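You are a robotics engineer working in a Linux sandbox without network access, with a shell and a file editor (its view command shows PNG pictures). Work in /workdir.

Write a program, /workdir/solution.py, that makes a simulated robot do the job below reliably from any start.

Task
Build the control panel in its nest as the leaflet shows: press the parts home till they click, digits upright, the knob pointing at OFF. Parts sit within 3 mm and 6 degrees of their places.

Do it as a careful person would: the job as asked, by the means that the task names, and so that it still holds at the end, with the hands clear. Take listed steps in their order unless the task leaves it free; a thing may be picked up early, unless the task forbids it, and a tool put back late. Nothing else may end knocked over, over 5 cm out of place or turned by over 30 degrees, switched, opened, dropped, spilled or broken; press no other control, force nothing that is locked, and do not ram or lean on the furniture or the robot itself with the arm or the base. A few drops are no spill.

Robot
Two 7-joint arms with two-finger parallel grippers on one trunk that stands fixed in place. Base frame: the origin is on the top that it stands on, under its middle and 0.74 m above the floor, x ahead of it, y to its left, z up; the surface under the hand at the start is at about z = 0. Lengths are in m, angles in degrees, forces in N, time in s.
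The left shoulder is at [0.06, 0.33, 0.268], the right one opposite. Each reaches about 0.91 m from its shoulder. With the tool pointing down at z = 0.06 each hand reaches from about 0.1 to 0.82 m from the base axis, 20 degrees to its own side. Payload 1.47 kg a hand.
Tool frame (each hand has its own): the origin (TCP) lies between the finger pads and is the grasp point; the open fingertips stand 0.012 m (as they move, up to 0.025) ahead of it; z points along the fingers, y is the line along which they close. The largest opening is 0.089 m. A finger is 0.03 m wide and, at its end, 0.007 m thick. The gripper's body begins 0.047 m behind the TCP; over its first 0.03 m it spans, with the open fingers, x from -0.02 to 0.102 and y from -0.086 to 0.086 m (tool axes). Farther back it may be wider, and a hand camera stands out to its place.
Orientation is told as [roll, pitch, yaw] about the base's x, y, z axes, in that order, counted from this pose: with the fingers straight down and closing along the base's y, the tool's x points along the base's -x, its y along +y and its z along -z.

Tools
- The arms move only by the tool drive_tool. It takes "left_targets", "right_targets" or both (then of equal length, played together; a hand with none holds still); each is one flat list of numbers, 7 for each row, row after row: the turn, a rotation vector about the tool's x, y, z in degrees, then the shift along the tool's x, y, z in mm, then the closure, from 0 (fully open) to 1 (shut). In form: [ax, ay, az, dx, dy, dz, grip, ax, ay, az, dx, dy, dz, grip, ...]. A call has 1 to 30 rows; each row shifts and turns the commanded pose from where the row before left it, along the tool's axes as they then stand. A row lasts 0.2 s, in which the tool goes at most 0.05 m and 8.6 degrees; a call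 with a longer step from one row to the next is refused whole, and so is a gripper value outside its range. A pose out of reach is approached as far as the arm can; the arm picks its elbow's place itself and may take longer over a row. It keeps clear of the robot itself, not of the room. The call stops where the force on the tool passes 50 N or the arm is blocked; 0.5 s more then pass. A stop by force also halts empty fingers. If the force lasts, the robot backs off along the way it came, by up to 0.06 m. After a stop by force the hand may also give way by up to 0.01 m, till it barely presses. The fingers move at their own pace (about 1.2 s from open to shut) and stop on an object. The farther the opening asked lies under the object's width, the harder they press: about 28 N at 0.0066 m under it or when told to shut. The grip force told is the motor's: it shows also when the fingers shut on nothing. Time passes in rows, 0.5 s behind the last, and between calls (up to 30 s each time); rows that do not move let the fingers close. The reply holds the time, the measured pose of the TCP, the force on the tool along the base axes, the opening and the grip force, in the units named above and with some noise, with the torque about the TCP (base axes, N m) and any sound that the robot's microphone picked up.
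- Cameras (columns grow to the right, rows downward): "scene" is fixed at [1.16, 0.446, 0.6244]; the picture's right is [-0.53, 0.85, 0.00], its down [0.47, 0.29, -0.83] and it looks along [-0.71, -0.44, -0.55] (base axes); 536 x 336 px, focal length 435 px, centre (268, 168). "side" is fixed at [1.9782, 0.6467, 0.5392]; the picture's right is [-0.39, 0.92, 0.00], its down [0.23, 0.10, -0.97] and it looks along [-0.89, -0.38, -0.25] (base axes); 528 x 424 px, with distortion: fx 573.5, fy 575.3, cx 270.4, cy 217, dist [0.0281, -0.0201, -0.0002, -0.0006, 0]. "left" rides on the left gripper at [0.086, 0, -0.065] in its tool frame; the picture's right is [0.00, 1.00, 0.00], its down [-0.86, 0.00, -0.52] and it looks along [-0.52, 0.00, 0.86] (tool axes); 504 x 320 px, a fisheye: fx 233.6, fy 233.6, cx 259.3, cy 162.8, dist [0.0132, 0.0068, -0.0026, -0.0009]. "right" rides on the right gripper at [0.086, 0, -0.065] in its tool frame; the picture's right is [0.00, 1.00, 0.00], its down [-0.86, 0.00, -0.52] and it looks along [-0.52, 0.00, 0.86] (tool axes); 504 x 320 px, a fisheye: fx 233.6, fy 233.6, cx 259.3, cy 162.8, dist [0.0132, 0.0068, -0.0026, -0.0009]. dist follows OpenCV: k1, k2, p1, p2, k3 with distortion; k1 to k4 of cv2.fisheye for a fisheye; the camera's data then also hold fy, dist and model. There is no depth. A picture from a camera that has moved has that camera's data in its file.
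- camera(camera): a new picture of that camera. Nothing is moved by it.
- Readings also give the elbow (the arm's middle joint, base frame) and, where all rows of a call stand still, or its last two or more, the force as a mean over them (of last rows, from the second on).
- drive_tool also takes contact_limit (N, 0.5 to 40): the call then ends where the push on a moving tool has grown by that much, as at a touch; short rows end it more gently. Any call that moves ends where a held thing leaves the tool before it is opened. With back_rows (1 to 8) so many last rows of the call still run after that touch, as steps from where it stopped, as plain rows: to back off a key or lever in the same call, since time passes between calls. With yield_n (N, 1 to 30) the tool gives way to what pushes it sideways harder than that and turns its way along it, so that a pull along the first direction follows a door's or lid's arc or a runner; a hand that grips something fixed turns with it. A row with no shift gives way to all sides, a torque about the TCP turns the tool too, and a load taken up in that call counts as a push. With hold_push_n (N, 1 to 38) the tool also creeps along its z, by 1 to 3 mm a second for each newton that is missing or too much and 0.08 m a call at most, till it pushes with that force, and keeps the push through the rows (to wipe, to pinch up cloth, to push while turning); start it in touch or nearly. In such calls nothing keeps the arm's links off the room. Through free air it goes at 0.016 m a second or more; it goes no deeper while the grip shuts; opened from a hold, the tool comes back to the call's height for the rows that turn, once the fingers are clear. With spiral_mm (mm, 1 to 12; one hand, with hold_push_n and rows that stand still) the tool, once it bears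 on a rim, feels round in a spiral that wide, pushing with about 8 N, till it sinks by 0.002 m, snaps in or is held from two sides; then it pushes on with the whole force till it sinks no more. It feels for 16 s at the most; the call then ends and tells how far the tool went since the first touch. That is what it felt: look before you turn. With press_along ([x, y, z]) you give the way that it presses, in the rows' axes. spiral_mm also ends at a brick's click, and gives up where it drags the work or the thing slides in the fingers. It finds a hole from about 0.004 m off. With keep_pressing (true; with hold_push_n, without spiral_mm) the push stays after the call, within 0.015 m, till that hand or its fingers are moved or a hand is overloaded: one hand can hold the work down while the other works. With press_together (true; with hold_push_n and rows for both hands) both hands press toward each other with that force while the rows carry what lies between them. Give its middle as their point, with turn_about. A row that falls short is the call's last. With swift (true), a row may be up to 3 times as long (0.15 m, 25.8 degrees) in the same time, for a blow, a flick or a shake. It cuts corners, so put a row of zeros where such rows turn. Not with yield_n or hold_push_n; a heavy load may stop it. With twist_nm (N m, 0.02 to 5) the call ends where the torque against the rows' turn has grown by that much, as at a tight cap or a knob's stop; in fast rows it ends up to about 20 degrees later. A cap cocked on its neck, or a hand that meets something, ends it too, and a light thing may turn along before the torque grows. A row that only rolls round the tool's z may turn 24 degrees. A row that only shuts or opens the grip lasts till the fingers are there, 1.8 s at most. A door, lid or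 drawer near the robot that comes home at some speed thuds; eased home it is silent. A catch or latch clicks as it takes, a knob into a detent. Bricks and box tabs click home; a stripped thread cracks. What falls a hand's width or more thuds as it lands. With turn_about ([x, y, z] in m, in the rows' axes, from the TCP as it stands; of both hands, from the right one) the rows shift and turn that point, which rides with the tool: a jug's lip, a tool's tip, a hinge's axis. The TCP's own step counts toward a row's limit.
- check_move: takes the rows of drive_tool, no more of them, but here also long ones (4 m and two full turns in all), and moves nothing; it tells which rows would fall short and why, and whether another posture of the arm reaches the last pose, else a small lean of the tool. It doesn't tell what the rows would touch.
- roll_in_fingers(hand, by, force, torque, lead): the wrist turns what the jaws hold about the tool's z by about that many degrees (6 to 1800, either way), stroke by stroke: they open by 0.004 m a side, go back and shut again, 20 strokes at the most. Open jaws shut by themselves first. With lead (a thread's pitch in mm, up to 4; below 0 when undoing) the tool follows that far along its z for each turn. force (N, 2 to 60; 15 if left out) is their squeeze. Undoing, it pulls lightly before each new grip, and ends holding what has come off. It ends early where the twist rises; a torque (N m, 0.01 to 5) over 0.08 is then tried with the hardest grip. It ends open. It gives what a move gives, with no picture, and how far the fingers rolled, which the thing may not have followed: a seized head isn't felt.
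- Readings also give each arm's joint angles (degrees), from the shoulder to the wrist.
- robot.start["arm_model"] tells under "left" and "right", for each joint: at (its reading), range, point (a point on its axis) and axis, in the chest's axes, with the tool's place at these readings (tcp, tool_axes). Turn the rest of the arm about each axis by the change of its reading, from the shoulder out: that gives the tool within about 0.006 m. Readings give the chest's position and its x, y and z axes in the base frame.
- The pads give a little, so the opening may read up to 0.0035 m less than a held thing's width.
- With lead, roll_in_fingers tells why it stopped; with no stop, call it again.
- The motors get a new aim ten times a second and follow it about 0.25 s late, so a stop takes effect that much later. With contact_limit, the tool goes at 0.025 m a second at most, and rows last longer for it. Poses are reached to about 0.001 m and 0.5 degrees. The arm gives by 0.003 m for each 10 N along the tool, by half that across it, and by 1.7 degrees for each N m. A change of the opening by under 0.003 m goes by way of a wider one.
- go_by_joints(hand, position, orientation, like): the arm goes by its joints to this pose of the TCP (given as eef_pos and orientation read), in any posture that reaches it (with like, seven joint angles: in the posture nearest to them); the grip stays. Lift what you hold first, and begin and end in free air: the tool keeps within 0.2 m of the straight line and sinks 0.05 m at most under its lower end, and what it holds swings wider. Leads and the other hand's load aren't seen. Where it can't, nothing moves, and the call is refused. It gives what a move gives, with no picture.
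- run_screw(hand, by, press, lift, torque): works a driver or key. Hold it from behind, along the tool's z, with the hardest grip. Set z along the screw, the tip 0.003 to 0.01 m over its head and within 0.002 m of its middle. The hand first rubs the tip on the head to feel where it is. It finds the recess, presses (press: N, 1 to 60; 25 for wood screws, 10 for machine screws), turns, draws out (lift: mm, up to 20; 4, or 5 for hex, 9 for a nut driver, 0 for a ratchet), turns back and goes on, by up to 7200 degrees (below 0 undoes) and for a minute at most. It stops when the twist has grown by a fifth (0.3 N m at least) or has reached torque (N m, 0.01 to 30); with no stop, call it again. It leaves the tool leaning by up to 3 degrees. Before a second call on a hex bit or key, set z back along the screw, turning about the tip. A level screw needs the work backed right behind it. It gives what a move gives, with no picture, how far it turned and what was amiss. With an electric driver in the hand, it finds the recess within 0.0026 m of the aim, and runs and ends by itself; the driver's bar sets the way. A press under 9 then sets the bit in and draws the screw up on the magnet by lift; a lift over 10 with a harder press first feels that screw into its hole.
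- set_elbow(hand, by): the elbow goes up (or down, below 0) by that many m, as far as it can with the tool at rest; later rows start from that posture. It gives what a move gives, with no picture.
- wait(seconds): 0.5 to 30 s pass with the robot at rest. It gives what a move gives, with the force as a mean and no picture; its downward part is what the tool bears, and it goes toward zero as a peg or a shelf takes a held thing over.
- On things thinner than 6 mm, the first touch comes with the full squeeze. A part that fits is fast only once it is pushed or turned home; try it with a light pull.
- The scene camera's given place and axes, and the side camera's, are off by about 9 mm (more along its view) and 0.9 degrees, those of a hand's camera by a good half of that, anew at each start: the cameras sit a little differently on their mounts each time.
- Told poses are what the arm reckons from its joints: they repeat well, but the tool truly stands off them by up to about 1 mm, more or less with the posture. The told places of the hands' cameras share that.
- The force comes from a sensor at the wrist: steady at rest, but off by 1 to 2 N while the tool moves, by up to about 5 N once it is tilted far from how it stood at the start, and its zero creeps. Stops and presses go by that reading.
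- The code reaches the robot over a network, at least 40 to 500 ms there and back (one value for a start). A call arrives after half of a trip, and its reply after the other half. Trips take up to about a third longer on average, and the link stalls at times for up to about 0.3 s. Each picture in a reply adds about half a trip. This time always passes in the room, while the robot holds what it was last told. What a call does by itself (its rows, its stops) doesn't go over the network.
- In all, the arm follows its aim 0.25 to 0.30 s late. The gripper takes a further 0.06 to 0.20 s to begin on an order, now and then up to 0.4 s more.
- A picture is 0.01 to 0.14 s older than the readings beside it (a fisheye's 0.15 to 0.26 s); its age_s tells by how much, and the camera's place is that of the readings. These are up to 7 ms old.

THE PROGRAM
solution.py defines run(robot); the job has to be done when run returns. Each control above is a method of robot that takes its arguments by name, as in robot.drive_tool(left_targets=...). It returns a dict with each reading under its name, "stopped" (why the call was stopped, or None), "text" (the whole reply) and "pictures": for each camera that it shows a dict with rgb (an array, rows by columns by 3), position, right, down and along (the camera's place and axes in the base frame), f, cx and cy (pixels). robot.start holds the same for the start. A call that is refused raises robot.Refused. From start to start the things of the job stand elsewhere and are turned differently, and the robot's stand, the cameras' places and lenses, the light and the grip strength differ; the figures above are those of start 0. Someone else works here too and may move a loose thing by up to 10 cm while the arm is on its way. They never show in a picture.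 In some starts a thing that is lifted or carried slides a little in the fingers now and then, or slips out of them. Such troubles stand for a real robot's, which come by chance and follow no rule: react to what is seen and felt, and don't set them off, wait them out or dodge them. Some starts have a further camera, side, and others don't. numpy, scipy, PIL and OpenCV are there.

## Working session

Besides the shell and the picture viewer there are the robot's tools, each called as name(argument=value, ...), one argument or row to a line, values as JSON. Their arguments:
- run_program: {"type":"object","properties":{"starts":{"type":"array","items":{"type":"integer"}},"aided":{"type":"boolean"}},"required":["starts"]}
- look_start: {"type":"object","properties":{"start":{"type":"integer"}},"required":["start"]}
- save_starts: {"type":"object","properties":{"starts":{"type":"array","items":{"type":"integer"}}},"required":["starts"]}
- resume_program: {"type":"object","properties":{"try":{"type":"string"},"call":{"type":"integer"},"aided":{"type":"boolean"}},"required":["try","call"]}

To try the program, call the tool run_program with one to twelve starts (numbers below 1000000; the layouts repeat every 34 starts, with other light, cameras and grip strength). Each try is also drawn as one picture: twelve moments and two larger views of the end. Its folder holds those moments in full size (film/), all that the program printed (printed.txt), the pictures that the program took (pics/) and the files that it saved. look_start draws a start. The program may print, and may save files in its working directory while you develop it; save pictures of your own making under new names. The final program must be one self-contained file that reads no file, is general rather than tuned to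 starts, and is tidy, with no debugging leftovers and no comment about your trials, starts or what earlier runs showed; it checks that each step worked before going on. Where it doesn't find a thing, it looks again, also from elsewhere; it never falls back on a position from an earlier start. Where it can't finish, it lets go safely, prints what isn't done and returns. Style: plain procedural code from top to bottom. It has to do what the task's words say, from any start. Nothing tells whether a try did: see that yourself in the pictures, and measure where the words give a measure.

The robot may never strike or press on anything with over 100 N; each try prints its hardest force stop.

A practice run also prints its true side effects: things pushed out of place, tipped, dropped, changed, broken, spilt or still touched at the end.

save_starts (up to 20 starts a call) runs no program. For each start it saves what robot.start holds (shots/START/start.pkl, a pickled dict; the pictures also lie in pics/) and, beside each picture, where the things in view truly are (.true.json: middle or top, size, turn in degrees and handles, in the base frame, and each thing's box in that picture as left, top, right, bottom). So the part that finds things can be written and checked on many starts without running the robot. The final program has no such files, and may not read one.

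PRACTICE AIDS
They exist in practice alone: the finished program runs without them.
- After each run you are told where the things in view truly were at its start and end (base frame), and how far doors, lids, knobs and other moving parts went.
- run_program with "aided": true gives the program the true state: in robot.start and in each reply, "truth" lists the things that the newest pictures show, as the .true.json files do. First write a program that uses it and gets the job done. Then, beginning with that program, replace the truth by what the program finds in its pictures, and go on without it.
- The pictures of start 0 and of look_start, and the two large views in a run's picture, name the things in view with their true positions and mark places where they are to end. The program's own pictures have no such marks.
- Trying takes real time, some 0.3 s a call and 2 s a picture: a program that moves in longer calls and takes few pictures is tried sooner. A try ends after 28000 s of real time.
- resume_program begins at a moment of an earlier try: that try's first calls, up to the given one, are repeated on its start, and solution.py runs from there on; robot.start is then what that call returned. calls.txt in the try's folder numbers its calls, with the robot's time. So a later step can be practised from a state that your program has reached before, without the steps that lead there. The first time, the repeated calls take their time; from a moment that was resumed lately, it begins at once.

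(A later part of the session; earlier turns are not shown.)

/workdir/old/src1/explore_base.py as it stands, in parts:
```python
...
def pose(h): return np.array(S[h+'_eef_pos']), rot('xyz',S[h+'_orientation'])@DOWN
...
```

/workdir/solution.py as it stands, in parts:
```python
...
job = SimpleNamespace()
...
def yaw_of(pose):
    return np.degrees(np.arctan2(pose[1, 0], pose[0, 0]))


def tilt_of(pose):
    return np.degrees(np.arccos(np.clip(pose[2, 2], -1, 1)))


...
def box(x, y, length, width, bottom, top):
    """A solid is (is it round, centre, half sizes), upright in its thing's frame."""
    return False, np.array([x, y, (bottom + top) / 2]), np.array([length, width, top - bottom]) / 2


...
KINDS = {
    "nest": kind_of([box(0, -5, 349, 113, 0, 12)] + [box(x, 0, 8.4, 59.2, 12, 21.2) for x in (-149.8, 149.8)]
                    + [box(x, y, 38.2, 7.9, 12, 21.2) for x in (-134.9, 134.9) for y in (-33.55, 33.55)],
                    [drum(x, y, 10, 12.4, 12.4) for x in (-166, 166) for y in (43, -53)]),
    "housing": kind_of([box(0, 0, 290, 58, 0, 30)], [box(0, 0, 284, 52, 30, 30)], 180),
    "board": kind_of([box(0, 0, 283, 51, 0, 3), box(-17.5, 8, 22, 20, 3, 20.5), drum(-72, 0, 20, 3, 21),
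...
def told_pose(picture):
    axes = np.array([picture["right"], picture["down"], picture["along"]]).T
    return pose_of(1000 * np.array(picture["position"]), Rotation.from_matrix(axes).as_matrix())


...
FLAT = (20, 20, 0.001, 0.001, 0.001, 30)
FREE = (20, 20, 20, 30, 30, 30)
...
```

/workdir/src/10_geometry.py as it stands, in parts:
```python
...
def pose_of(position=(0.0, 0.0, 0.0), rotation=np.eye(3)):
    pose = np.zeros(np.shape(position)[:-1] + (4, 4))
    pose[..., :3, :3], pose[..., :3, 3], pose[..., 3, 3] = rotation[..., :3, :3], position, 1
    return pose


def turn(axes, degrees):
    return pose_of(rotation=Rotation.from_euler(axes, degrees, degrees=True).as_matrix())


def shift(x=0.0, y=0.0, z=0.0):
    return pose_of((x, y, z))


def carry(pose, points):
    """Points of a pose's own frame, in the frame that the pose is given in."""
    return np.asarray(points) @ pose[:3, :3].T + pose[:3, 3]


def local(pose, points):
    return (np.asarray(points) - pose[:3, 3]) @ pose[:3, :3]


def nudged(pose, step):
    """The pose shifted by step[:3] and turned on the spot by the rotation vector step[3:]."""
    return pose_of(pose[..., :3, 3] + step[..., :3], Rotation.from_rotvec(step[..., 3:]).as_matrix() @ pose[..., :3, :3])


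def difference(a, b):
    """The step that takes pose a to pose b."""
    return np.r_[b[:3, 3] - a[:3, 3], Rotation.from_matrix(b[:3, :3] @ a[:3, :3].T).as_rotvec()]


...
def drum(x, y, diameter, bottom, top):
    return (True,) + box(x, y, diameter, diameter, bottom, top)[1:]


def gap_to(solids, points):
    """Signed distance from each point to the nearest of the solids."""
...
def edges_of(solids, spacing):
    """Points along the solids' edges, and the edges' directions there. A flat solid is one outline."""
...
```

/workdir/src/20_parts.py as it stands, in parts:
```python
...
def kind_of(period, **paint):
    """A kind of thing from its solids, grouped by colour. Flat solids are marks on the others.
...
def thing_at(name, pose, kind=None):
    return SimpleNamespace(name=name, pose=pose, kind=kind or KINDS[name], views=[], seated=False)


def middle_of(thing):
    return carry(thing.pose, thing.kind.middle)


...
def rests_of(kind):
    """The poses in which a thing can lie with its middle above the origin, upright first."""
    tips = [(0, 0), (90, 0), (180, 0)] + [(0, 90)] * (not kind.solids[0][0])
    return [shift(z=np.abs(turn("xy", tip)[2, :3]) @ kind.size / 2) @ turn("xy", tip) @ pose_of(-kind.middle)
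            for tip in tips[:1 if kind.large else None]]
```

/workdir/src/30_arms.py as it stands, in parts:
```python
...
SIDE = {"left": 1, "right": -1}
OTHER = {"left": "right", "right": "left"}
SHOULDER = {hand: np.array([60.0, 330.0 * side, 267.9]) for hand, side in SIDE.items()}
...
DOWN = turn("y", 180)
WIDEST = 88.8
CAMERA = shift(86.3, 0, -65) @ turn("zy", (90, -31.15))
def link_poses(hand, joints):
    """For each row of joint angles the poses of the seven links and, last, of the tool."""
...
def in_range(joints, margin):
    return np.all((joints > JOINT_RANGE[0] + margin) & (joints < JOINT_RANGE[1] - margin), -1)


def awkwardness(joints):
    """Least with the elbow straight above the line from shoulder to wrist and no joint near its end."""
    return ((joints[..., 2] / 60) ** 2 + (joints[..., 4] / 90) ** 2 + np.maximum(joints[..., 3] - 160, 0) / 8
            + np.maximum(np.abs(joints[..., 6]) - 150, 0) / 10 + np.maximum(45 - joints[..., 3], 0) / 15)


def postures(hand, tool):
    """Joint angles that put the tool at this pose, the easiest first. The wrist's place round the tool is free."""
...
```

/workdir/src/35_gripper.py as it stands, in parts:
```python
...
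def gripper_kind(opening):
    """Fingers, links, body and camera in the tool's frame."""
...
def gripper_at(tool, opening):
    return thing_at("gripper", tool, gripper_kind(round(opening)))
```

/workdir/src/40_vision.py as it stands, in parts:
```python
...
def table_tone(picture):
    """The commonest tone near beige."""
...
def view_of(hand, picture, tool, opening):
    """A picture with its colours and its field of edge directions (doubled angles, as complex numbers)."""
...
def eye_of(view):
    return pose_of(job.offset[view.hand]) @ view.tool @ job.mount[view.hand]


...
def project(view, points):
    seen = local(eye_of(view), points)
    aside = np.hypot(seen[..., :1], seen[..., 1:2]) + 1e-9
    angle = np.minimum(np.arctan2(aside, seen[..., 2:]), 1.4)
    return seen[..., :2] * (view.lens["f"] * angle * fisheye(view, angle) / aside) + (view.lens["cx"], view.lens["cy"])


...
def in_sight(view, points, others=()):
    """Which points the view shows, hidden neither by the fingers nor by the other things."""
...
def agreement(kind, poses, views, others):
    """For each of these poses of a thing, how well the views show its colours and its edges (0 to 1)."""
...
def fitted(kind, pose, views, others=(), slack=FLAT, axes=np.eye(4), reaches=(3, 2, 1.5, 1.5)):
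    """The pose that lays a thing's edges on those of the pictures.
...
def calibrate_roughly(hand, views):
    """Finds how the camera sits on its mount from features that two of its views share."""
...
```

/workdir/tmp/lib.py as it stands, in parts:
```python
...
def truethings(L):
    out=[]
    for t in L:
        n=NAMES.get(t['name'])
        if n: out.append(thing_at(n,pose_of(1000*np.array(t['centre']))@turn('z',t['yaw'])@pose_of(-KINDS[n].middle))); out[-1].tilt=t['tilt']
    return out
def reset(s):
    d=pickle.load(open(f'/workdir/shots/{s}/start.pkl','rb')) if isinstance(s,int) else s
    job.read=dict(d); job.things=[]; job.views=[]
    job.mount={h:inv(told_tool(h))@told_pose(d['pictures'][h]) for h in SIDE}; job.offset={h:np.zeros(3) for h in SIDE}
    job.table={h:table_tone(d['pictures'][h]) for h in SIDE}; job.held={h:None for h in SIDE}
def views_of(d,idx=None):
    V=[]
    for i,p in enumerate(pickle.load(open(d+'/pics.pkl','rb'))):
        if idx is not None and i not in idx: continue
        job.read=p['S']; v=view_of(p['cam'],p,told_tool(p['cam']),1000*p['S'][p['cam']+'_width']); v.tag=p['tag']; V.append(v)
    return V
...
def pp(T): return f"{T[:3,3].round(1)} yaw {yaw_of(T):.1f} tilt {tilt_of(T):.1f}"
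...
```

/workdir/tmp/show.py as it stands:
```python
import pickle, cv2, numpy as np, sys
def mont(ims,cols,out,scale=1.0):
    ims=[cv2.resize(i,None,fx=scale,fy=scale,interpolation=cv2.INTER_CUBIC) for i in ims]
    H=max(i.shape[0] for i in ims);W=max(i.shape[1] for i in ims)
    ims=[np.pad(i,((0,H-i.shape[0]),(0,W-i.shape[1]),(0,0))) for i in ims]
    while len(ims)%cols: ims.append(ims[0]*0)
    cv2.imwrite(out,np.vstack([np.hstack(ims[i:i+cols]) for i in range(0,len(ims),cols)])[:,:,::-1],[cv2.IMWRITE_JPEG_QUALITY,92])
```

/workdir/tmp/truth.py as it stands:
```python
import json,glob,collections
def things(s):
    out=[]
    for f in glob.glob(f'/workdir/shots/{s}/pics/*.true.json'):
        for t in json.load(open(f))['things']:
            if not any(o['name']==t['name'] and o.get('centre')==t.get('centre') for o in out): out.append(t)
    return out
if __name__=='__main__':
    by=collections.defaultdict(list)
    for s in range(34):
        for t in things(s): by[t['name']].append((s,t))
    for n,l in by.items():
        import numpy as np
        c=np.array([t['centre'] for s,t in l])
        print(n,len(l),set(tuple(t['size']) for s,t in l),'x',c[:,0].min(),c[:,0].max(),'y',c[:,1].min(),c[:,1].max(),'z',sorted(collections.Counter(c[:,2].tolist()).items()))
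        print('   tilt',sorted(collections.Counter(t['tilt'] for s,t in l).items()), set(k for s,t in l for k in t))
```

```bash
cd /workdir; cat > src/37_room.py <<'E'
# ------------------------------------------------------------------ room to move

# Balls that wrap the right arm: link, centre in that link's frame, radius. The left arm is its mirror image.
BALLS = np.array([
    (1, 0, 75, 0, 54), (1, 0, 72, 60, 48), (1, 0, 45, 125, 50), (1, 0, 10, 180, 48), (1, 0, 0, 235, 46),
    (2, 25, 0, -25, 48), (3, 0, 0, 0, 48), (3, 0, -65, 0, 52), (3, -35, -62, 45, 44), (3, -62, -40, 105, 44),
    (3, -77, -8, 165, 42), (4, 0, -5, -120, 42), (4, 0, -40, -65, 42), (4, 0, -48, 0, 44), (5, 0, 15, 0, 44),
    (5, -76, 0, 0, 48), (5, -76, 0, 55, 46), (6, 0, 0, 15, 50)])
KINDS["stand"] = kind_of(360, other=[solid for y in (-330, 330) for solid in (
    drum(60, y, 128, 0, 12), drum(60, y, 104, 12, 325), box(-10, y, 64, 56, 0, 60))]
    + [drum(0, 0, 102, 0, 42), drum(0, 0, 78, 42, 86), box(-16, 0, 192, 48, 86, 108)]
    + [drum(13 - 0.23 * z, 0, 56, z, z + 70) for z in range(108, 660, 70)])
KINDS["wall"] = kind_of(360, other=[box(0, 50, 2400, 100, 0, 900)])
AMPLE = 20.0


def gap_between(a, b):
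    """The gap between two things, as far as it is less than ample."""
    gap = AMPLE
    if norm(middle_of(a) - middle_of(b)) < (norm(a.kind.size) + norm(b.kind.size)) / 2 + gap:
        for one, other in ((a, b), (b, a)):
            points = carry(inv(other.pose) @ one.pose, one.kind.edges[0])
            points = points[(np.abs(points - other.kind.middle) < other.kind.size / 2 + gap).all(1)]
            if len(points):
                gap = min(gap, gap_to(other.kind.solids, points).min())
    return gap


def lowest_of(thing):
    return carry(thing.pose, thing.kind.edges[0])[:, 2].min()


def room_round(thing, others):
    return min([gap_between(thing, other) for other in others], default=AMPLE)


def all_but(*things):
    return [other for other in job.things if not any(other is thing for thing in things)]


def balls_of(hand, joints):
    links = link_poses(hand, joints)[:, BALLS[:, 0]]
    return np.einsum("kbij,bj->kbi", links[..., :3, :3], BALLS[:, 1:4] * (1, -SIDE[hand], 1)) + links[..., :3, 3]


def arm_room(hand, joints):
    """For each row of joint angles the least gap between the arm and the table, the things and its own upper part."""
    balls, radii = balls_of(hand, joints), BALLS[:, 4]
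    gaps = balls[..., 2].copy()
    for thing in job.things:
        first = 4 if thing.name == "stand" else 0
        if thing.kind.large and thing is not job.held[hand]:
            gaps[:, first:] = np.minimum(gaps[:, first:], gap_to(thing.kind.solids, local(thing.pose, balls[:, first:])))
    tools = inv(link_poses(hand, joints)[:, -1])
    own = gap_to(gripper_kind(88).solids[6:], np.einsum("kij,kbj->kbi", tools[:, :3, :3], balls) + tools[:, None, :3, 3])
    gaps[:, :13] = np.minimum(gaps[:, :13], own[:, :13])
    folded = norm(balls[:, :4, None] - balls[:, None, 12:], axis=-1) - radii[:4, None] - radii[12:]
    return np.minimum((gaps - radii).min(1), folded.min((1, 2)))


E
cat > src/50_finding.py <<'E'
# ------------------------------------------------------------------ finding things

CELL = 3.0
BENCH = np.moveaxis(np.mgrid[-120:1050:CELL, -620:620:CELL], 0, -1)


def map_of(views, height):
    """The colours that the views show on a level plane, the steep and near views counting most."""
    points = np.dstack([BENCH, np.full(BENCH.shape[:2], height)])
    total, weights = 0, 1e-3
    for view in views:
        away = eye_of(view)[:3, 3] - points
        weight = np.float32(in_sight(view, points) * (300 * away[..., 2] / (away ** 2).sum(-1)) ** 2)[..., None]
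        x, y = np.moveaxis(np.rint(project(view, points) * (weight > 0)).astype(int), -1, 0)
        total, weights = total + weight * view.colours[y, x], weights + weight
    return total / weights


def taken_by(things, margin):
    """The cells of the bench that lie under these things."""
    taken = np.zeros(BENCH.shape[:2], bool)
    for thing in things:
        for is_round, centre, half in thing.kind.solids:
            rim = carry(thing.pose, edges_of([(is_round, centre, half + margin)], max(half.max() / 30, 2))[0])
            if rim[:, 2].min() < 45:
                hull = cv2.convexHull(np.rint((rim[:, :2] - BENCH[0, 0]) / CELL)[:, ::-1].astype(np.int32))
                taken |= cv2.fillConvexPoly(np.zeros(taken.shape, np.uint8), hull, 1) > 0
    return taken


def spots_of(kind, colours, count):
    """Rough poses at which a map shows a patch of a kind's colours and size, the likeliest first."""
    shade = colours[..., [np.bincount(kind.colours).argmax()] if kind.large else np.unique(kind.colours)].sum(-1)
    span = np.arange(-(kind.size[0] // (2 * CELL)) - 8, kind.size[0] // (2 * CELL) + 9) * CELL
    points = np.dstack(np.meshgrid(span, span, [0], indexing="ij"))
    prisms = [(is_round, centre * (1, 1, 0), half + (0, 0, 99)) for is_round, centre, half in kind.solids]
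    yaws, merits = range(0, 180, 4 if kind.large else 45), []
    for yaw in yaws:
        gap = gap_to(prisms, local(turn("z", yaw), points) + kind.middle)
        inside, rim = gap < 0, (gap > 4) & (gap < 14)
        merits.append(cv2.filter2D(shade, -1, inside / inside.sum() - 0.6 * rim / rim.sum()))
    merit, spots = np.max(merits, 0), []
    while len(spots) < count and merit.max() > 0.2:
        cell = np.unravel_index(merit.argmax(), merit.shape)
        spots.append(shift(*BENCH[cell]) @ turn("z", yaws[np.argmax([each[cell] for each in merits])]))
        merit[norm(BENCH - BENCH[cell], axis=-1) < max(kind.size[1], 14)] = 0
    return spots


def best_views(point, views, others, count):
    """The nearest views that show a point."""
    showing = [view for view in views if in_sight(view, np.array([point]), others)[0]]
    return sorted(showing, key=lambda view: norm(eye_of(view)[:3, 3] - point))[:count]


def annealed(kind, poses, spread, rounds, views, others):
    """Looks round the given poses, in ever smaller random steps, for the one that agrees best."""
    best, spread = np.array(poses), np.r_[spread[:3], np.radians(spread[3:])]
    for scale in np.geomspace(1, 0.15, rounds):
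        tried = np.vstack([best, nudged(np.resize(best, (90, 4, 4)), dice.normal(size=(90, 6)) * spread * scale)])
        best = tried[np.argsort(-agreement(kind, tried, views, others))[:6]]
    return best[0]


def made_out(name, poses, spread, views):
    """The thing that fits the views best near the given poses, with its agreement as its score."""
    kind, slack = KINDS[name], FREE if spread[2] else FLAT
    thing = thing_at(name, poses[0])
    thing.views = best_views(middle_of(thing) + (0, 0, kind.size[2] / 2), views, [] if kind.large else job.things,
                             6 if kind.large else 4)
    rough = annealed(kind, poses, spread, 7 if spread[2] else 3, thing.views, job.things)
    thing.pose = fitted(kind, rough, thing.views, job.things, slack)
    thing.score = agreement(kind, thing.pose[None], thing.views, job.things)[0]
    return thing


def guesses_at(name, spot, views):
    """What a part would be if it lay at a spot, in each way that it can lie."""
    kind = KINDS[name]
    if name in ("board", "fascia"):
        return [made_out(name, [spot @ shift(z=10) @ turn("z", yaw)], (5, 5, 5, 6, 6, 2), views) for yaw in (0, 180)]
    if kind.large:
        return [made_out(name, [spot @ turn("z", yaw) @ rests_of(kind)[0]], (3, 3, 0, 0, 0, 1.5), views)
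                for yaw in range(0, kind.period, 180)]
    return [made_out(name, [spot @ turn("z", yaw) @ rest for yaw in range(0, 360, 15)], (2.5, 2.5, 0, 0, 0, 8), views)
            for rest in rests_of(kind)]


E
cat > src/60_moves.py <<'E'
# ------------------------------------------------------------------ moving

class Hitch(Exception):
    """A step did not work."""


def note(reply):
    job.read.update(reply)
    return reply


def told_tool(hand):
    return pose_of(1000 * np.array(job.read[hand + "_eef_pos"]), turn("xyz", job.read[hand + "_orientation"]) @ DOWN)


def tool_pose(hand):
    return pose_of(job.offset[hand]) @ told_tool(hand)


def joints_of(hand):
    return np.array(job.read[hand + "_joint angles"])


def opening_of(hand):
    return 1000 * job.read[hand + "_width"]


def drive(hand, goal, opening=None, pace=25.0, rest=0, **options):
    """Moves the tool in a straight line, about pace mm a row, and then rests for so many rows."""
    if opening is not None:
        job.closure[hand] = float(np.clip(1 - opening / WIDEST, 0, 1))
    start = tool_pose(hand)
    way = difference(start, goal)
    count = min(int(max(norm(way[:3]) / pace, np.degrees(norm(way[3:])) / 8)) + 1, 30 - rest)
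    poses = [nudged(start, way * min(index / count, 1)) for index in range(count + rest + 1)]
    rows = []
    for here, there in zip(poses, poses[1:]):
        step = difference(np.eye(4), inv(here) @ there)
        rows += np.r_[np.degrees(step[3:]), step[:3], job.closure[hand]].round(4).tolist()
    return note(job.robot.drive_tool(**{hand + "_targets": rows}, **options))


def swing(hand, joints):
    """Goes to a posture by the joints, in several goes where the shoulder turns far."""
    start = joints_of(hand)
    for stage in np.linspace(start, joints, int(abs(joints[0] - start[0]) / 50) + 2)[1:]:
        goal = link_poses(hand, stage)[0, -1]
        angles = Rotation.from_matrix((goal @ DOWN)[:3, :3]).as_euler("xyz", degrees=True)
        reply = note(job.robot.go_by_joints(hand=hand, position=((goal[:3, 3] - job.offset[hand]) / 1000).tolist(),
                                            orientation=angles.tolist(), like=stage.tolist()))
        if reply["stopped"]:
            raise Hitch(f"the {hand} arm was stopped on its way")


def hand_room(hand, tool):
    """The least gap round a hand and its load, which also keep above the height of the loose parts."""
    bodies, load = [gripper_at(tool, opening_of(hand))], job.held[hand]
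    if load:
        bodies.append(thing_at(load.name, tool @ load.in_hand))
    return min(min(room_round(body, all_but(load)), lowest_of(body) - 40) for body in bodies)


def route_room(hand, route):
    """The least gap on the way through these postures."""
    joints = np.vstack([np.linspace(a, b, int((np.abs(b - a) / (2.5, 2.5, 3, 3, 5, 5, 9)).max()) + 2)
                        for a, b in zip(route, route[1:])])
    return min(arm_room(hand, joints).min(), *(hand_room(hand, tool) for tool in link_poses(hand, joints)[:, -1]))


def parked(hand):
    return postures(hand, shift(280, 330 * SIDE[hand], 430) @ turn("z", 180) @ DOWN)[0]


def travel(hand, goal):
    """Takes the arm to a posture, straight or by way of raised ones, with the other arm parked."""
    start = joints_of(hand)
    if np.abs(goal - start).max() < 0.5:
        return
    if np.any(goal != parked(hand)):
        park(OTHER[hand])
    enough = min(route_room(hand, [start, start]), route_room(hand, [goal, goal]), AMPLE) - 3
    lifts = [np.array([0, -shoulder, 0, elbow, 0, 0, 0]) for shoulder, elbow in ((6, 0), (15, 0), (5, 15), (25, 10))]
    routes = [[start, goal]] + [[start, start + lift, *middle, goal + lift, goal]
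                                for middle in ([], [parked(hand)]) for lift in lifts]
    rooms = []
    for route in routes:
        rooms.append(route_room(hand, route) if in_range(np.array(route[1:]), 0).all() else -np.inf)
        if rooms[-1] >= enough:
            break
    if max(rooms) < min(enough, 4):
        raise Hitch(f"the {hand} arm finds no free way")
    for joints in routes[np.argmax(rooms)][1:]:
        swing(hand, joints)


def park(hand):
    if np.abs(joints_of(hand) - parked(hand)).max() > 15:
        travel(hand, parked(hand))


def look(hand):
    note(job.robot.wait(seconds=0.5))
    job.views.append(view_of(hand, job.robot.camera(camera=hand)["pictures"][hand], told_tool(hand), opening_of(hand)))
    return job.views[-1]


def look_at(point, distance):
    """Takes a view of a point from about above, from a place that is easy to reach and new."""
    options = []
    for hand, yaw, (lean, aside) in product(SIDE, range(0, 360, 45), ((0, 0), (20, 0), (40, 0), (10, 20), (10, -20))):
        outward = turn("z", np.degrees(np.arctan2(*(point - SHOULDER[hand])[1::-1])))
        eye = shift(*point) @ outward @ turn("yx", (-lean, aside)) @ shift(z=distance) @ turn("z", yaw) @ DOWN
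        tool = eye @ turn("x", -8) @ inv(CAMERA)
        stale = sum(norm(eye_of(view)[:3, 3] - eye[:3, 3]) < 0.25 * distance for view in job.views)
        options += [(awkwardness(joints) + np.hypot(lean, aside) / 15 + np.abs(joints - joints_of(hand)).max() / 150
                     + 4 * stale, hand, joints, tool) for joints in postures(hand, tool)[:3]]
    for _, hand, joints, tool in sorted(options, key=lambda option: option[0]):
        if arm_room(hand, joints)[0] > AMPLE and hand_room(hand, tool) >= AMPLE:
            travel(hand, joints)
            return look(hand)


E
cat > tmp/t.py <<'E'
exec(open('tmp/lib.py').read())
ims=[]
for d,s in (('runs/008_start11',11),('runs/007_start10',10),('runs/007_start26',26),('runs/007_start21',21)):
    reset(s); V=views_of(d)[:12]; t0=time.time()
    for h in SIDE: calibrate_roughly(h,[v for v in V if v.hand==h])
    job.things=[thing_at('stand',np.eye(4))]
    M=map_of(V,15); print('map',time.time()-t0)
    pal=np.array([(200,170,120),(255,255,255),(60,60,60),(0,200,0),(0,255,255),(0,0,255),(255,0,0)])
    ims.append((M@pal).astype('u1').transpose(1,0,2)[::-1])
    T=truethings(TR.things(s))
    for n in ('nest','housing','fascia','board','tray','high rack','low rack'):
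        for sp in spots_of(KINDS[n],M,2):
            G=guesses_at(n,sp,V); g=max(G,key=lambda g:g.score)
            print(s,n,np.round([g.score for g in G],2),pp(g.pose),[(middle_of(g)-middle_of(t)).round(1) for t in T if t.name==n],round(time.time()-t0))
mont(ims,4,'tmp/a.jpg',1.1)
E
python tmp/t.py
```

```text
map 1.0814626216888428
11 nest [0.72 0.79] [417.8  -0.5  -0. ] yaw 180.0 tilt 0.0 [] 2
11 nest [0.28 0.3 ] [ -33.3 -375.4    0. ] yaw -153.4 tilt 0.0 [] 2
11 housing [0.67] [428.2 124.5  -0. ] yaw -1.5 tilt 0.0 [array([ 0.2, -0.5, -0. ])] 3
11 housing [0.5] [370.1 125.9  -0. ] yaw -1.4 tilt 0.0 [array([-57.9,   0.9,  -0. ])] 3
11 fascia [0.89 0.7 ] [ 238.5 -123.8   10.1] yaw 176.9 tilt 2.0 [array([-0.6, -0.1,  3.1])] 5
11 fascia [0.59 0.57] [447.9  31.3   0.4] yaw -0.1 tilt 6.0 [array([209. , 156.3,  -6.6])] 6
11 board [0.46 0.72] [599.3 -97.6  10.4] yaw -178.6 tilt 3.9 [array([-0.5, -2. , -2.2])] 7
11 board [0.38 0.48] [561.2 -98.1   5.6] yaw -178.9 tilt 10.1 [array([-39.4,  -4.6,  -7.2])] 9
11 tray [0.83] [129.   64.4  -0. ] yaw 0.0 tilt 0.0 [] 10
11 tray [0.51] [356.7 121.1  -0. ] yaw -1.4 tilt 0.0 [] 10
11 high rack [0.43] [385.8 150.9  -0. ] yaw -1.1 tilt 0.0 [] 10
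11 high rack [0.45] [470.9 148.6   0. ] yaw -1.1 tilt 0.0 [] 10
11 low rack [0.46] [386.6 151.    0. ] yaw -1.2 tilt 0.0 [] 11
11 low rack [0.5] [471.5 149.1   0. ] yaw -1.2 tilt 0.0 [] 11
map 0.9817583560943604
10 nest [0.57 0.62] [468.6 -50.1   0. ] yaw -179.5 tilt 0.0 [] 2
10 nest [0.27 0.3 ] [ -36.6 -390.6    0. ] yaw -150.1 tilt 0.0 [] 2
10 housing [0.65] [443.5 199.8   0. ] yaw 0.6 tilt 0.0 [array([0.5, 0.8, 0. ])] 3
10 housing [0.08] [-78.3 -69.   -0. ] yaw 26.1 tilt 0.0 [array([-521.3, -268. ,   -0. ])] 3
10 fascia [0.72 0.89] [ 254.6 -182.5   13. ] yaw -157.6 tilt 0.7 [array([ 0.5, -2.4,  6. ])] 5
10 fascia [0.65 0.65] [ 450.5 -346.9    2.7] yaw -1.5 tilt 14.6 [array([ 196.1, -169.1,   -4.6])] 5
10 board [0.73 0.44] [ 511.3 -143.9   15.1] yaw 108.1 tilt 1.7 [array([-0.3, -0. ,  2.6])] 7
10 board [0.49 0.43] [ 531.3 -200.6    3.3] yaw 108.9 tilt 16.6 [array([ 16.6, -61.2, -10.1])] 8
10 tray [0.76] [176.   12.8   0. ] yaw 0.1 tilt 0.0 [] 9
10 tray [0.11] [-125.3 -104.     0. ] yaw 0.4 tilt 0.0 [] 9
10 high rack [0.44] [ 636.7 -172.8    0. ] yaw -0.3 tilt 0.0 [] 10
10 high rack [0.45] [485.3 228.1   0. ] yaw 1.2 tilt 0.0 [] 10
10 low rack [0.54] [ 641.1 -173.     0. ] yaw 0.3 tilt 0.0 [] 10
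10 low rack [0.53] [486.7 228.8   0. ] yaw 0.9 tilt 0.0 [] 11
map 1.158276081085205
26 nest [0.69 0.74] [250.6  68.3  -0. ] yaw -90.2 tilt 0.0 [] 2
26 nest [0.4  0.41] [811.9 562.6  -0. ] yaw -89.1 tilt 0.0 [] 3
26 housing [0.67] [142.1  70.6  -0. ] yaw 98.0 tilt 0.0 [array([ 3.1, -0.4, -0. ])] 3
26 housing [0.39] [130.7 124.6   0. ] yaw 91.4 tilt 0.0 [array([-8.3, 53.6,  0. ])] 4
26 fascia [0.91 0.7 ] [387.2 -86.8   2.4] yaw 22.2 tilt 8.5 [array([-0.2, -0. ,  1.3])] 5
26 fascia [0.59 0.59] [458.8 -57.4   2. ] yaw 22.0 tilt 9.9 [array([71.3, 29.1,  0.9])] 6
26 board [0.69 0.4 ] [378.  336.    0.5] yaw 95.0 tilt 1.5 [array([-0.7, -1.5, -2. ])] 7
26 board [0.54 0.39] [376.5 366.5   1.5] yaw 99.6 tilt 10.4 [array([-2.2, 32.2, -1.3])] 8
26 tray [0.8] [ 204.7 -271.5   -0. ] yaw 107.1 tilt 0.0 [] 9
26 tray [0.54] [130.  139.2  -0. ] yaw 101.7 tilt 0.0 [] 9
26 high rack [0.48] [119.1  24.9   0. ] yaw 97.4 tilt 0.0 [] 10
26 high rack [0.43] [105.2 116.5   0. ] yaw 95.4 tilt 0.0 [] 10
26 low rack [0.57] [117.8  33.3  -0. ] yaw 97.3 tilt 0.0 [] 11
26 low rack [0.49] [106.6 106.4   0. ] yaw 96.7 tilt 0.0 [] 11
map 1.100193977355957
21 nest [0.48 0.48] [1062.7   -5.4   -0. ] yaw -89.7 tilt 0.0 [] 2
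21 nest [0.65 0.71] [420.4   0.5  -0. ] yaw -179.6 tilt 0.0 [] 2
21 housing [0.63] [420.  126.7  -0. ] yaw 0.2 tilt 0.0 [array([ 1. , -0.3, -0. ])] 3
21 housing [0.08] [-105.5  -54.7   -0. ] yaw 12.9 tilt 0.0 [array([-524.5, -181.7,   -0. ])] 3
21 fascia [0.61 0.74] [ 232.5 -170.    -1.2] yaw -51.5 tilt 3.7 [array([ 0.1, -4.9, -4.3])] 5
21 fascia [0.62 0.61] [ 441.1 -360.1  -10.6] yaw 5.3 tilt 4.8 [array([ 207.5, -195.5,  -13.6])] 6
21 board [0.38 0.73] [676.8 -99.1   7.3] yaw -73.6 tilt 8.6 [array([ 1.8,  2.6, -1.4])] 8
21 board [0.41 0.52] [668.5 -74.8  -0.4] yaw -74.9 tilt 14.0 [array([ 0.5, 30.1, -9.5])] 9
21 tray [0.75] [132.7  64.4  -0. ] yaw 0.4 tilt 0.0 [] 10
21 tray [-0.03] [-44.2 -30.8  -0. ] yaw 100.0 tilt 0.0 [] 10
21 high rack [0.4] [377.7 151.3   0. ] yaw 0.4 tilt 0.0 [] 11
21 high rack [0.43] [463.  151.5  -0. ] yaw 0.1 tilt 0.0 [] 11
21 low rack [0.46] [377.5 151.3  -0. ] yaw 0.6 tilt 0.0 [] 12
21 low rack [0.5] [463.5 151.5   0. ] yaw 0.0 tilt 0.0 [] 12
```

```bash
cd /workdir; cat > tmp/fake.py <<'E'
class Fake:
    """kinematic stand-in for the robot"""
    class Refused(Exception): pass
    def __init__(s,start): s.start=start; s.q={h:np.array(start[h+'_joint angles']) for h in SIDE}; s.w={h:WIDEST for h in SIDE}; s.n=0; s.log=[]
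    def state(s):
        r={'stopped':None,'text':'','time':s.n}; s.n+=1
        for h in SIDE:
            T=link_poses(h,s.q[h])[0,-1]; r[h+'_eef_pos']=T[:3,3]/1000; r[h+'_orientation']=Rotation.from_matrix((T@DOWN)[:3,:3]).as_euler('xyz',degrees=True); r[h+'_joint angles']=s.q[h]; r[h+'_width']=s.w[h]/1000
        return r
    def go_by_joints(s,hand,position,orientation,like): s.log.append((hand,s.q[hand],np.array(like))); s.q[hand]=np.array(like); return s.state()
    def wait(s,seconds): return s.state()
    def camera(s,camera): return s.start
E
cat > src/70_survey.py <<'E'
# ------------------------------------------------------------------ taking stock

def look_round():
    """Views the bench from high up between the arms, and learns from that how the cameras are mounted."""
    for hand, side in SIDE.items():
        park(OTHER[hand])
        for x, y, z, yaw, pitch in ((480, 120, 240, 20, 0), (440, 160, 210, 105, 25), (460, 60, 230, 200, 0),
                                    (460, 60, 210, 280, 25), (300, 100, 200, 270, 0), (300, 100, 200, 80, 25)):
            travel(hand, postures(hand, shift(x, side * y, z) @ turn("yz", (pitch, side * yaw)) @ DOWN)[0])
            look(hand)
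        calibrate_roughly(hand, [view for view in job.views if view.hand == hand])


E
cat > src/xbase.py <<'E'
import pickle,time,os
np.set_printoptions(suppress=True,linewidth=200,precision=2)
PICS=[]
def pp(T): return f"{T[:3,3].round(1)} yaw {yaw_of(T):.1f} tilt {tilt_of(T):.1f}"
def dd(a,b): d=difference(a,b); return np.r_[d[:3],np.degrees(d[3:])].round(2)
_look=look
def look(c):
    v=_look(c); p=dict(v.lens); p['tag']=getattr(job,'tag',''); p['cam']=c
    p['S']={k:x for k,x in job.read.items() if k!='pictures'}; v.index=len(PICS)
    PICS.append(p); return v
def begin(robot):
    job.robot=robot; job.read=dict(robot.start); job.things=[thing_at('stand',np.eye(4))]; job.views=[]; job.held=dict.fromkeys(SIDE)
    job.mount={h:inv(told_tool(h))@told_pose(robot.start['pictures'][h]) for h in SIDE}; job.offset={h:np.zeros(3) for h in SIDE}; job.closure={h:0. for h in SIDE}
    job.table={h:table_tone(robot.start['pictures'][h]) for h in SIDE}
def dump():
    pickle.dump(PICS,open('pics.pkl','wb'))
    pickle.dump({k:(v if k!='pictures' else {h:v[h] for h in SIDE}) for k,v in job.robot.start.items()},open('start.pkl','wb'))
E
cat > tmp/e1.py <<'E'
KINDS['back']=kind_of(360,other=[box(0,480,560,420,0,100),box(0,500,560,360,100,200),box(0,530,560,300,200,280),box(-450,350,300,300,0,115)])
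def run(robot):
    begin(robot)
    try:
        look_round()
        M=map_of(job.views,15)
        nest=max([g for sp in spots_of(KINDS['nest'],M,4) for g in guesses_at('nest',sp,job.views)],key=lambda g:g.score)
        print(pp(nest.pose),round(nest.score,2))
        job.things+=[nest,thing_at('wall',nest.pose@shift(y=525)),thing_at('back',nest.pose)]
        for x,y in ((340,-190),(-340,-190),(-340,150),(340,150)):
            v=look_at(carry(nest.pose,(x,y,0)),300); print(v and (v.hand[0],eye_of(v)[:3,3].round()),end='')
    finally: dump()
E
cat > tmp/mk.sh <<'E'
#!/bin/bash
cat src/[0-7]*.py src/xbase.py $1 > solution.py
python -c "import solution"
E
cat > tmp/t.py <<'E'
exec(open('tmp/lib.py').read()); exec(open('tmp/fake.py').read()); exec(open('src/xbase.py').read()); exec(open('tmp/e1.py').read())
calibrate_roughly=lambda *a:None
view_of=lambda h,p,t,o: SimpleNamespace(hand=h,lens={},tool=t)
print(parked('left'),parked('right'))
for s in range(34):
    r=Fake(pickle.load(open(f'shots/{s}/start.pkl','rb'))); begin(r); t0=time.time()
    if s in (0,5): look_round()
    else: park('right'); travel('left',postures('left',shift(480,120,240)@turn('z',20)@DOWN)[0])
    out=[]
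    for N in (shift(420,27)@turn('z',180),shift(230,68)@turn('z',-90))[:1+(s in(0,5))]:
        job.things=job.things[:1]+[thing_at('wall',N@shift(y=525)),thing_at('back',N)]
        out.append([round(route_room(h,[a,b])) for h,a,b in r.log])
    print(s,out,end='; ')
    if s in(0,5):
        N=(shift(470,-70)@turn('z',180),shift(230,68)@turn('z',-90))[s>0]; job.things=job.things[:1]+[thing_at('wall',N@shift(y=525)),thing_at('back',N)]
        for x,y in ((340,-190),(-340,-190),(-340,150),(340,150)):
            n=len(r.log); v=look_at(carry(N,(x,y,0)),300); print('\n',v.hand,eye_of(v)[:3,3].round(),joints_of(v.hand).round(),len(r.log)-n,round(time.time()-t0,1),end='')
E
python tmp/t.py
```

```text
[  0.   -44.34  -0.   119.5   -0.   104.84  -0.  ] [ -0.   -44.34   0.   119.5    0.   104.84   0.  ]
0 [[-68, -51, 20, 20, 20, 20, 20, 20, 20, 20, 20, 20, 20, 15, -12], [20, 20, 20, 20, 20, 20, 20, 20, 20, 20, 20, 20, 20, 20, 20]]; 
 right [129. 120. 299.] [ 55. -16.  13. 141.  33.  47. -80.] 1 0.4
 left [811. 119. 300.] [16. 36.  0. 79. -0. 42. -0.] 3 0.5
 right [ 810. -219.  299.] [ 8. 31. -0. 86. -0. 40.  0.] 2 0.6
 left [ 130. -221.  300.] [ 83.  -6.  -0. 136.   0.  27.  -0.] 3 0.61 [[-36, -34, 20]]; 2 [[6, 20]]; 3 [[-44, -40, 20]]; 4 [[-22, -16, 20]]; 5 [[20, 20, 20, 20, 20, 20, 20, 20, 20, 20, 20, 20, 20, 15, -12], [20, 20, 20, 20, 20, 20, 20, 20, 20, 20, 20, 20, 20, 20, 20]]; 
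 left [ 143. -223.  277.] [  47.   33.   22.   91.   33.   71. -130.] 2 0.5
 left [151. 383. 277.] [  44.  -47.  -56.  153.  -26.  107. -147.] 1 0.6
 left [380. 408. 299.] [ -13.  -20.  -22.  141.   15.   67. -116.] 2 0.7
 left [ 380. -272.  299.] [ 49.  25.   6.  92.  21.  50. -65.] 4 0.76 [[-21, -14, 20]]; 7 [[-62, -49, 20]]; 8 [[-35, -34, 20]]; 9 [[-55, -46, 20]]; 10 [[11, 20, 20]]; 11 [[20, 20, 20]]; 12 [[19, 20, 20]]; 13 [[6, 20, 20]]; 14 [[15, 20, 20]]; 15 [[14, 20, 20]]; 16 [[-25, -18, 20]]; 17 [[20, 20, 20]]; 18 [[-7, -4, 20]]; 19 [[20, 20, 20]]; 20 [[20, 20]]; 21 [[20, 20]]; 22 [[-15, -11, 20]]; 23 [[4, 20]]; 24 [[20, 20, 20]]; 25 [[-21, -15, 20, 20]]; 26 [[-21, -15, 20]]; 27 [[-81, -52, 20]]; 28 [[-30, -21, 20]]; 29 [[-34, -33, 20]]; 30 [[-32, -25, 20]]; 31 [[1, 3, 20]]; 32 [[-30, -18, 20]]; 33 [[20, 20]]; 
```

```bash
cd /workdir; python - <<'E'
import re
def sub(f,a,b):
    s=open(f).read(); assert s.count(a)==1,(f,a,s.count(a)); open(f,'w').write(s.replace(a,b))
sub('src/37_room.py','''AMPLE = 20.0
''','''PARKED = {hand: postures(hand, shift(280, 330 * side, 430) @ turn("z", 180) @ DOWN)[0] for hand, side in SIDE.items()}
IDLE_ARM = {hand: thing_at("arm", np.eye(4), kind_of(360, other=[
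    box(-50, -290 * side, 350, 200, 200, 560), box(90, -350 * side, 620, 220, 400, 740)])) for hand, side in SIDE.items()}
AMPLE = 20.0
''')
sub('src/37_room.py','for thing in job.things:\n        first','for thing in job.things + [IDLE_ARM[hand]]:\n        first')
sub('src/60_moves.py','''def parked(hand):
    return postures(hand, shift(280, 330 * SIDE[hand], 430) @ turn("z", 180) @ DOWN)[0]


''','')
s=open('src/60_moves.py').read().replace('parked(hand)','PARKED[hand]').replace('room_round(body, all_but(load))','room_round(body, all_but(load) + [IDLE_ARM[hand]])').replace('+ 4 * stale, hand','+ 4 * stale - SIDE[hand] * point[1] / 300, hand'); open('src/60_moves.py','w').write(s)
sub('src/70_survey.py','(300, 100, 200, 80, 25)','(330, 100, 200, 120, 20)')
open('tmp/ed.py','w').write('''def sub(f,a,b):
    import glob
    f=glob.glob('/workdir/src/'+f+'*')[0] if f[0].isdigit() else f
    s=open(f).read(); assert s.count(a)==1,(f,a,s.count(a)); open(f,'w').write(s.replace(a,b))
def func(f,name,text):
    """replace (or append) a top-level function"""
    import glob,re
    f=glob.glob('/workdir/src/'+f+'*')[0]; s=open(f).read()
    m=re.search(r'^def '+name+r'\\(.*?(?=^\\S|\\Z)',s,re.S|re.M); text=text.strip('\\n')+'\\n\\n\\n' if text else ''
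    open(f,'w').write(s[:m.start()]+text+s[m.end():] if m else s+text)
''')
E
cat > tmp/t.py <<'E'
exec(open('tmp/lib.py').read()); exec(open('tmp/fake.py').read()); exec(open('src/xbase.py').read()); exec(open('tmp/e1.py').read())
calibrate_roughly=lambda *a:None
view_of=lambda h,p,t,o: SimpleNamespace(hand=h,lens={},tool=t)
ext=lambda h,a,b: round((np.abs(balls_of(h,np.linspace(a,b,20))[...,1])+BALLS[:,4]).max())
for s in range(34):
    r=Fake(pickle.load(open(f'shots/{s}/start.pkl','rb'))); begin(r); t0=time.time()
    if s in (0,): look_round(); print([ext(*l) for l in r.log])
    else: park('right'); travel('left',postures('left',shift(480,120,240)@turn('z',20)@DOWN)[0])
    print(s,[(ext(h,*[r.start[h+'_joint angles']]*2),max(ext(*l) for l in r.log[:4] if l[0]==h)) for h in SIDE],end=' ')
E
python tmp/t.py
```

```text
[566, 549, 536, 443, 443, 399, 483, 515, 515, 462, 443, 443, 399, 483, 515]
0 [(536, 536), (559, 566)] 1 [(537, 537), (498, 534)] 2 [(550, 550), (472, 492)] 3 [(503, 503), (515, 542)] 4 [(507, 507), (508, 520)] 5 [(652, 652), (368, 451)] 6 [(499, 499), (510, 520)] 7 [(493, 493), (550, 560)] 8 [(592, 592), (495, 533)] 9 [(465, 465), (537, 553)] 10 [(460, 460), (413, 447)] 11 [(625, 625), (412, 459)] 12 [(625, 625), (445, 479)] 13 [(551, 551), (466, 492)] 14 [(574, 574), (451, 483)] 15 [(612, 612), (457, 484)] 16 [(502, 502), (511, 523)] 17 [(636, 636), (434, 472)] 18 [(463, 463), (490, 505)] 19 [(391, 430), (444, 477)] 20 [(567, 567), (415, 460)] 21 [(616, 616), (428, 469)] 22 [(563, 563), (495, 513)] 23 [(551, 551), (475, 494)] 24 [(620, 620), (418, 460)] 25 [(536, 536), (507, 519)] 26 [(580, 580), (508, 519)] 27 [(497, 497), (578, 579)] 28 [(524, 524), (520, 528)] 29 [(528, 528), (493, 532)] 30 [(514, 514), (516, 530)] 31 [(501, 501), (478, 497)] 32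 [(485, 485), (524, 528)] 33 [(597, 597), (433, 473)] 
```

```bash
cd /workdir; cat > tmp/t2.py <<'E'
exec(open('tmp/lib.py').read())
ext=lambda h,a,b: round((np.abs(balls_of(h,np.linspace(a,b,20))[...,1])+BALLS[:,4]).max())
for p in ((340,80,200,270,0),(340,80,200,80,25),(340,80,200,90,0),(360,80,200,180,20),(340,80,200,270,25),(330,80,200,0,25),(360,80,220,150,0)):
    x,y,z,yaw,pitch=p; T=shift(x,y,z)@turn('yz',(pitch,yaw))@DOWN; Q=postures('left',T); print(p,Q[0].round(),ext('left',Q[0],Q[0]),ext('left',Q[0],PARKED['left']),(T@CAMERA)[:3,3].round(),(T@CAMERA)[:3,2])
for s in range(34):
    d=pickle.load(open(f'shots/{s}/start.pkl','rb')); h='right'; q=np.array(d[h+'_joint angles']); m=np.array([15,-10,0,100,0,90,q[6]])
    print(s,ext(h,q,q),ext(h,q,m),ext(h,m,PARKED[h]),end='; ')
print(link_poses(h,m)[0,-1,:3,3])
E
python tmp/t2.py
```

```text
(340, 80, 200, 270, 0) [ 42. -16.   0. 138.   0.  58. 132.] 452 479 [340. 166. 265.] [-0.   -0.52 -0.86]
(340, 80, 200, 80, 25) [ 44. -23. -12. 149.  25.  47. -84.] 492 499 [331.  30. 295.] [ 0.02  0.11 -0.99]
(340, 80, 200, 90, 0) [ 42. -16.   0. 138.  -0.  58. -48.] 452 479 [340.  -6. 265.] [ 0.    0.52 -0.86]
(360, 80, 200, 180, 20) [ 44. -23.   2. 149. -20.  41.  59.] 471 486 [419.  80. 291.] [-0.19  0.   -0.98]
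(340, 80, 200, 270, 25) [-22.  -3.  72. 122. -13.  78. 144.] 377 447 [340. 131. 295.] [-0.   -0.11 -0.99]
(330, 80, 200, 0, 25) [  98.   -3.  -63.  122.   12.   80. -149.] 420 520 [279.  80. 295.] [ 0.11  0.   -0.99]
(360, 80, 220, 150, 0) [ 40. -15.  -0. 133.  -0.  61.  10.] 446 477 [435.  37. 285.] [-0.45  0.26 -0.86]
0 559 559 458; 1 498 498 458; 2 472 472 458; 3 515 515 458; 4 508 508 458; 5 368 445 458; 6 510 510 458; 7 550 550 458; 8 495 495 458; 9 537 537 458; 10 413 445 458; 11 412 445 458; 12 445 445 458; 13 466 466 458; 14 451 451 458; 15 457 457 458; 16 511 511 458; 17 434 445 458; 18 490 490 458; 19 444 445 458; 20 415 445 458; 21 428 445 458; 22 495 495 458; 23 475 475 458; 24 418 445 458; 25 507 507 458; 26 508 508 458; 27 578 578 458; 28 520 520 458; 29 493 493 458; 30 516 516 458; 31 478 478 458; 32 524 524 458; 33 433 445 458; [ 465.04 -221.47  396.27]
```

```bash
cd /workdir; python - <<'E'
exec(open('tmp/ed.py').read())
func('70','look_round','''
def look_round():
    """Views the bench from high up between the arms, and learns from that how the cameras are mounted.

    The elbows are first drawn in, as the wall may be close to them.
    """
    for hand in sorted(SIDE, key=lambda hand: abs(told_tool(hand)[1, 3])):
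        swing(hand, np.array([15, -10, 0, 100, 0, 90, joints_of(hand)[6]]))
    for hand, side in SIDE.items():
        for x, y, z, yaw, pitch in ((480, 120, 240, 20, 0), (440, 160, 210, 105, 25), (370, 80, 200, 180, 20),
                                    (360, 80, 200, 270, 0), (460, 60, 210, 280, 25), (460, 60, 230, 200, 0)):
            travel(hand, postures(hand, shift(x, side * y, z) @ turn("yz", (pitch, side * yaw)) @ DOWN)[0])
            look(hand)
        calibrate_roughly(hand, [view for view in job.views if view.hand == hand])
''')
E
sed -i 's/range(34)/range(1)/' tmp/t.py; python tmp/t.py; bash tmp/mk.sh tmp/e1.py
```

```text
[536, 559, 499, 458, 445, 443, 465, 465, 442, 399, 464, 462, 443, 465, 465, 442, 399]
0 [(536, 536), (559, 559)] 
```

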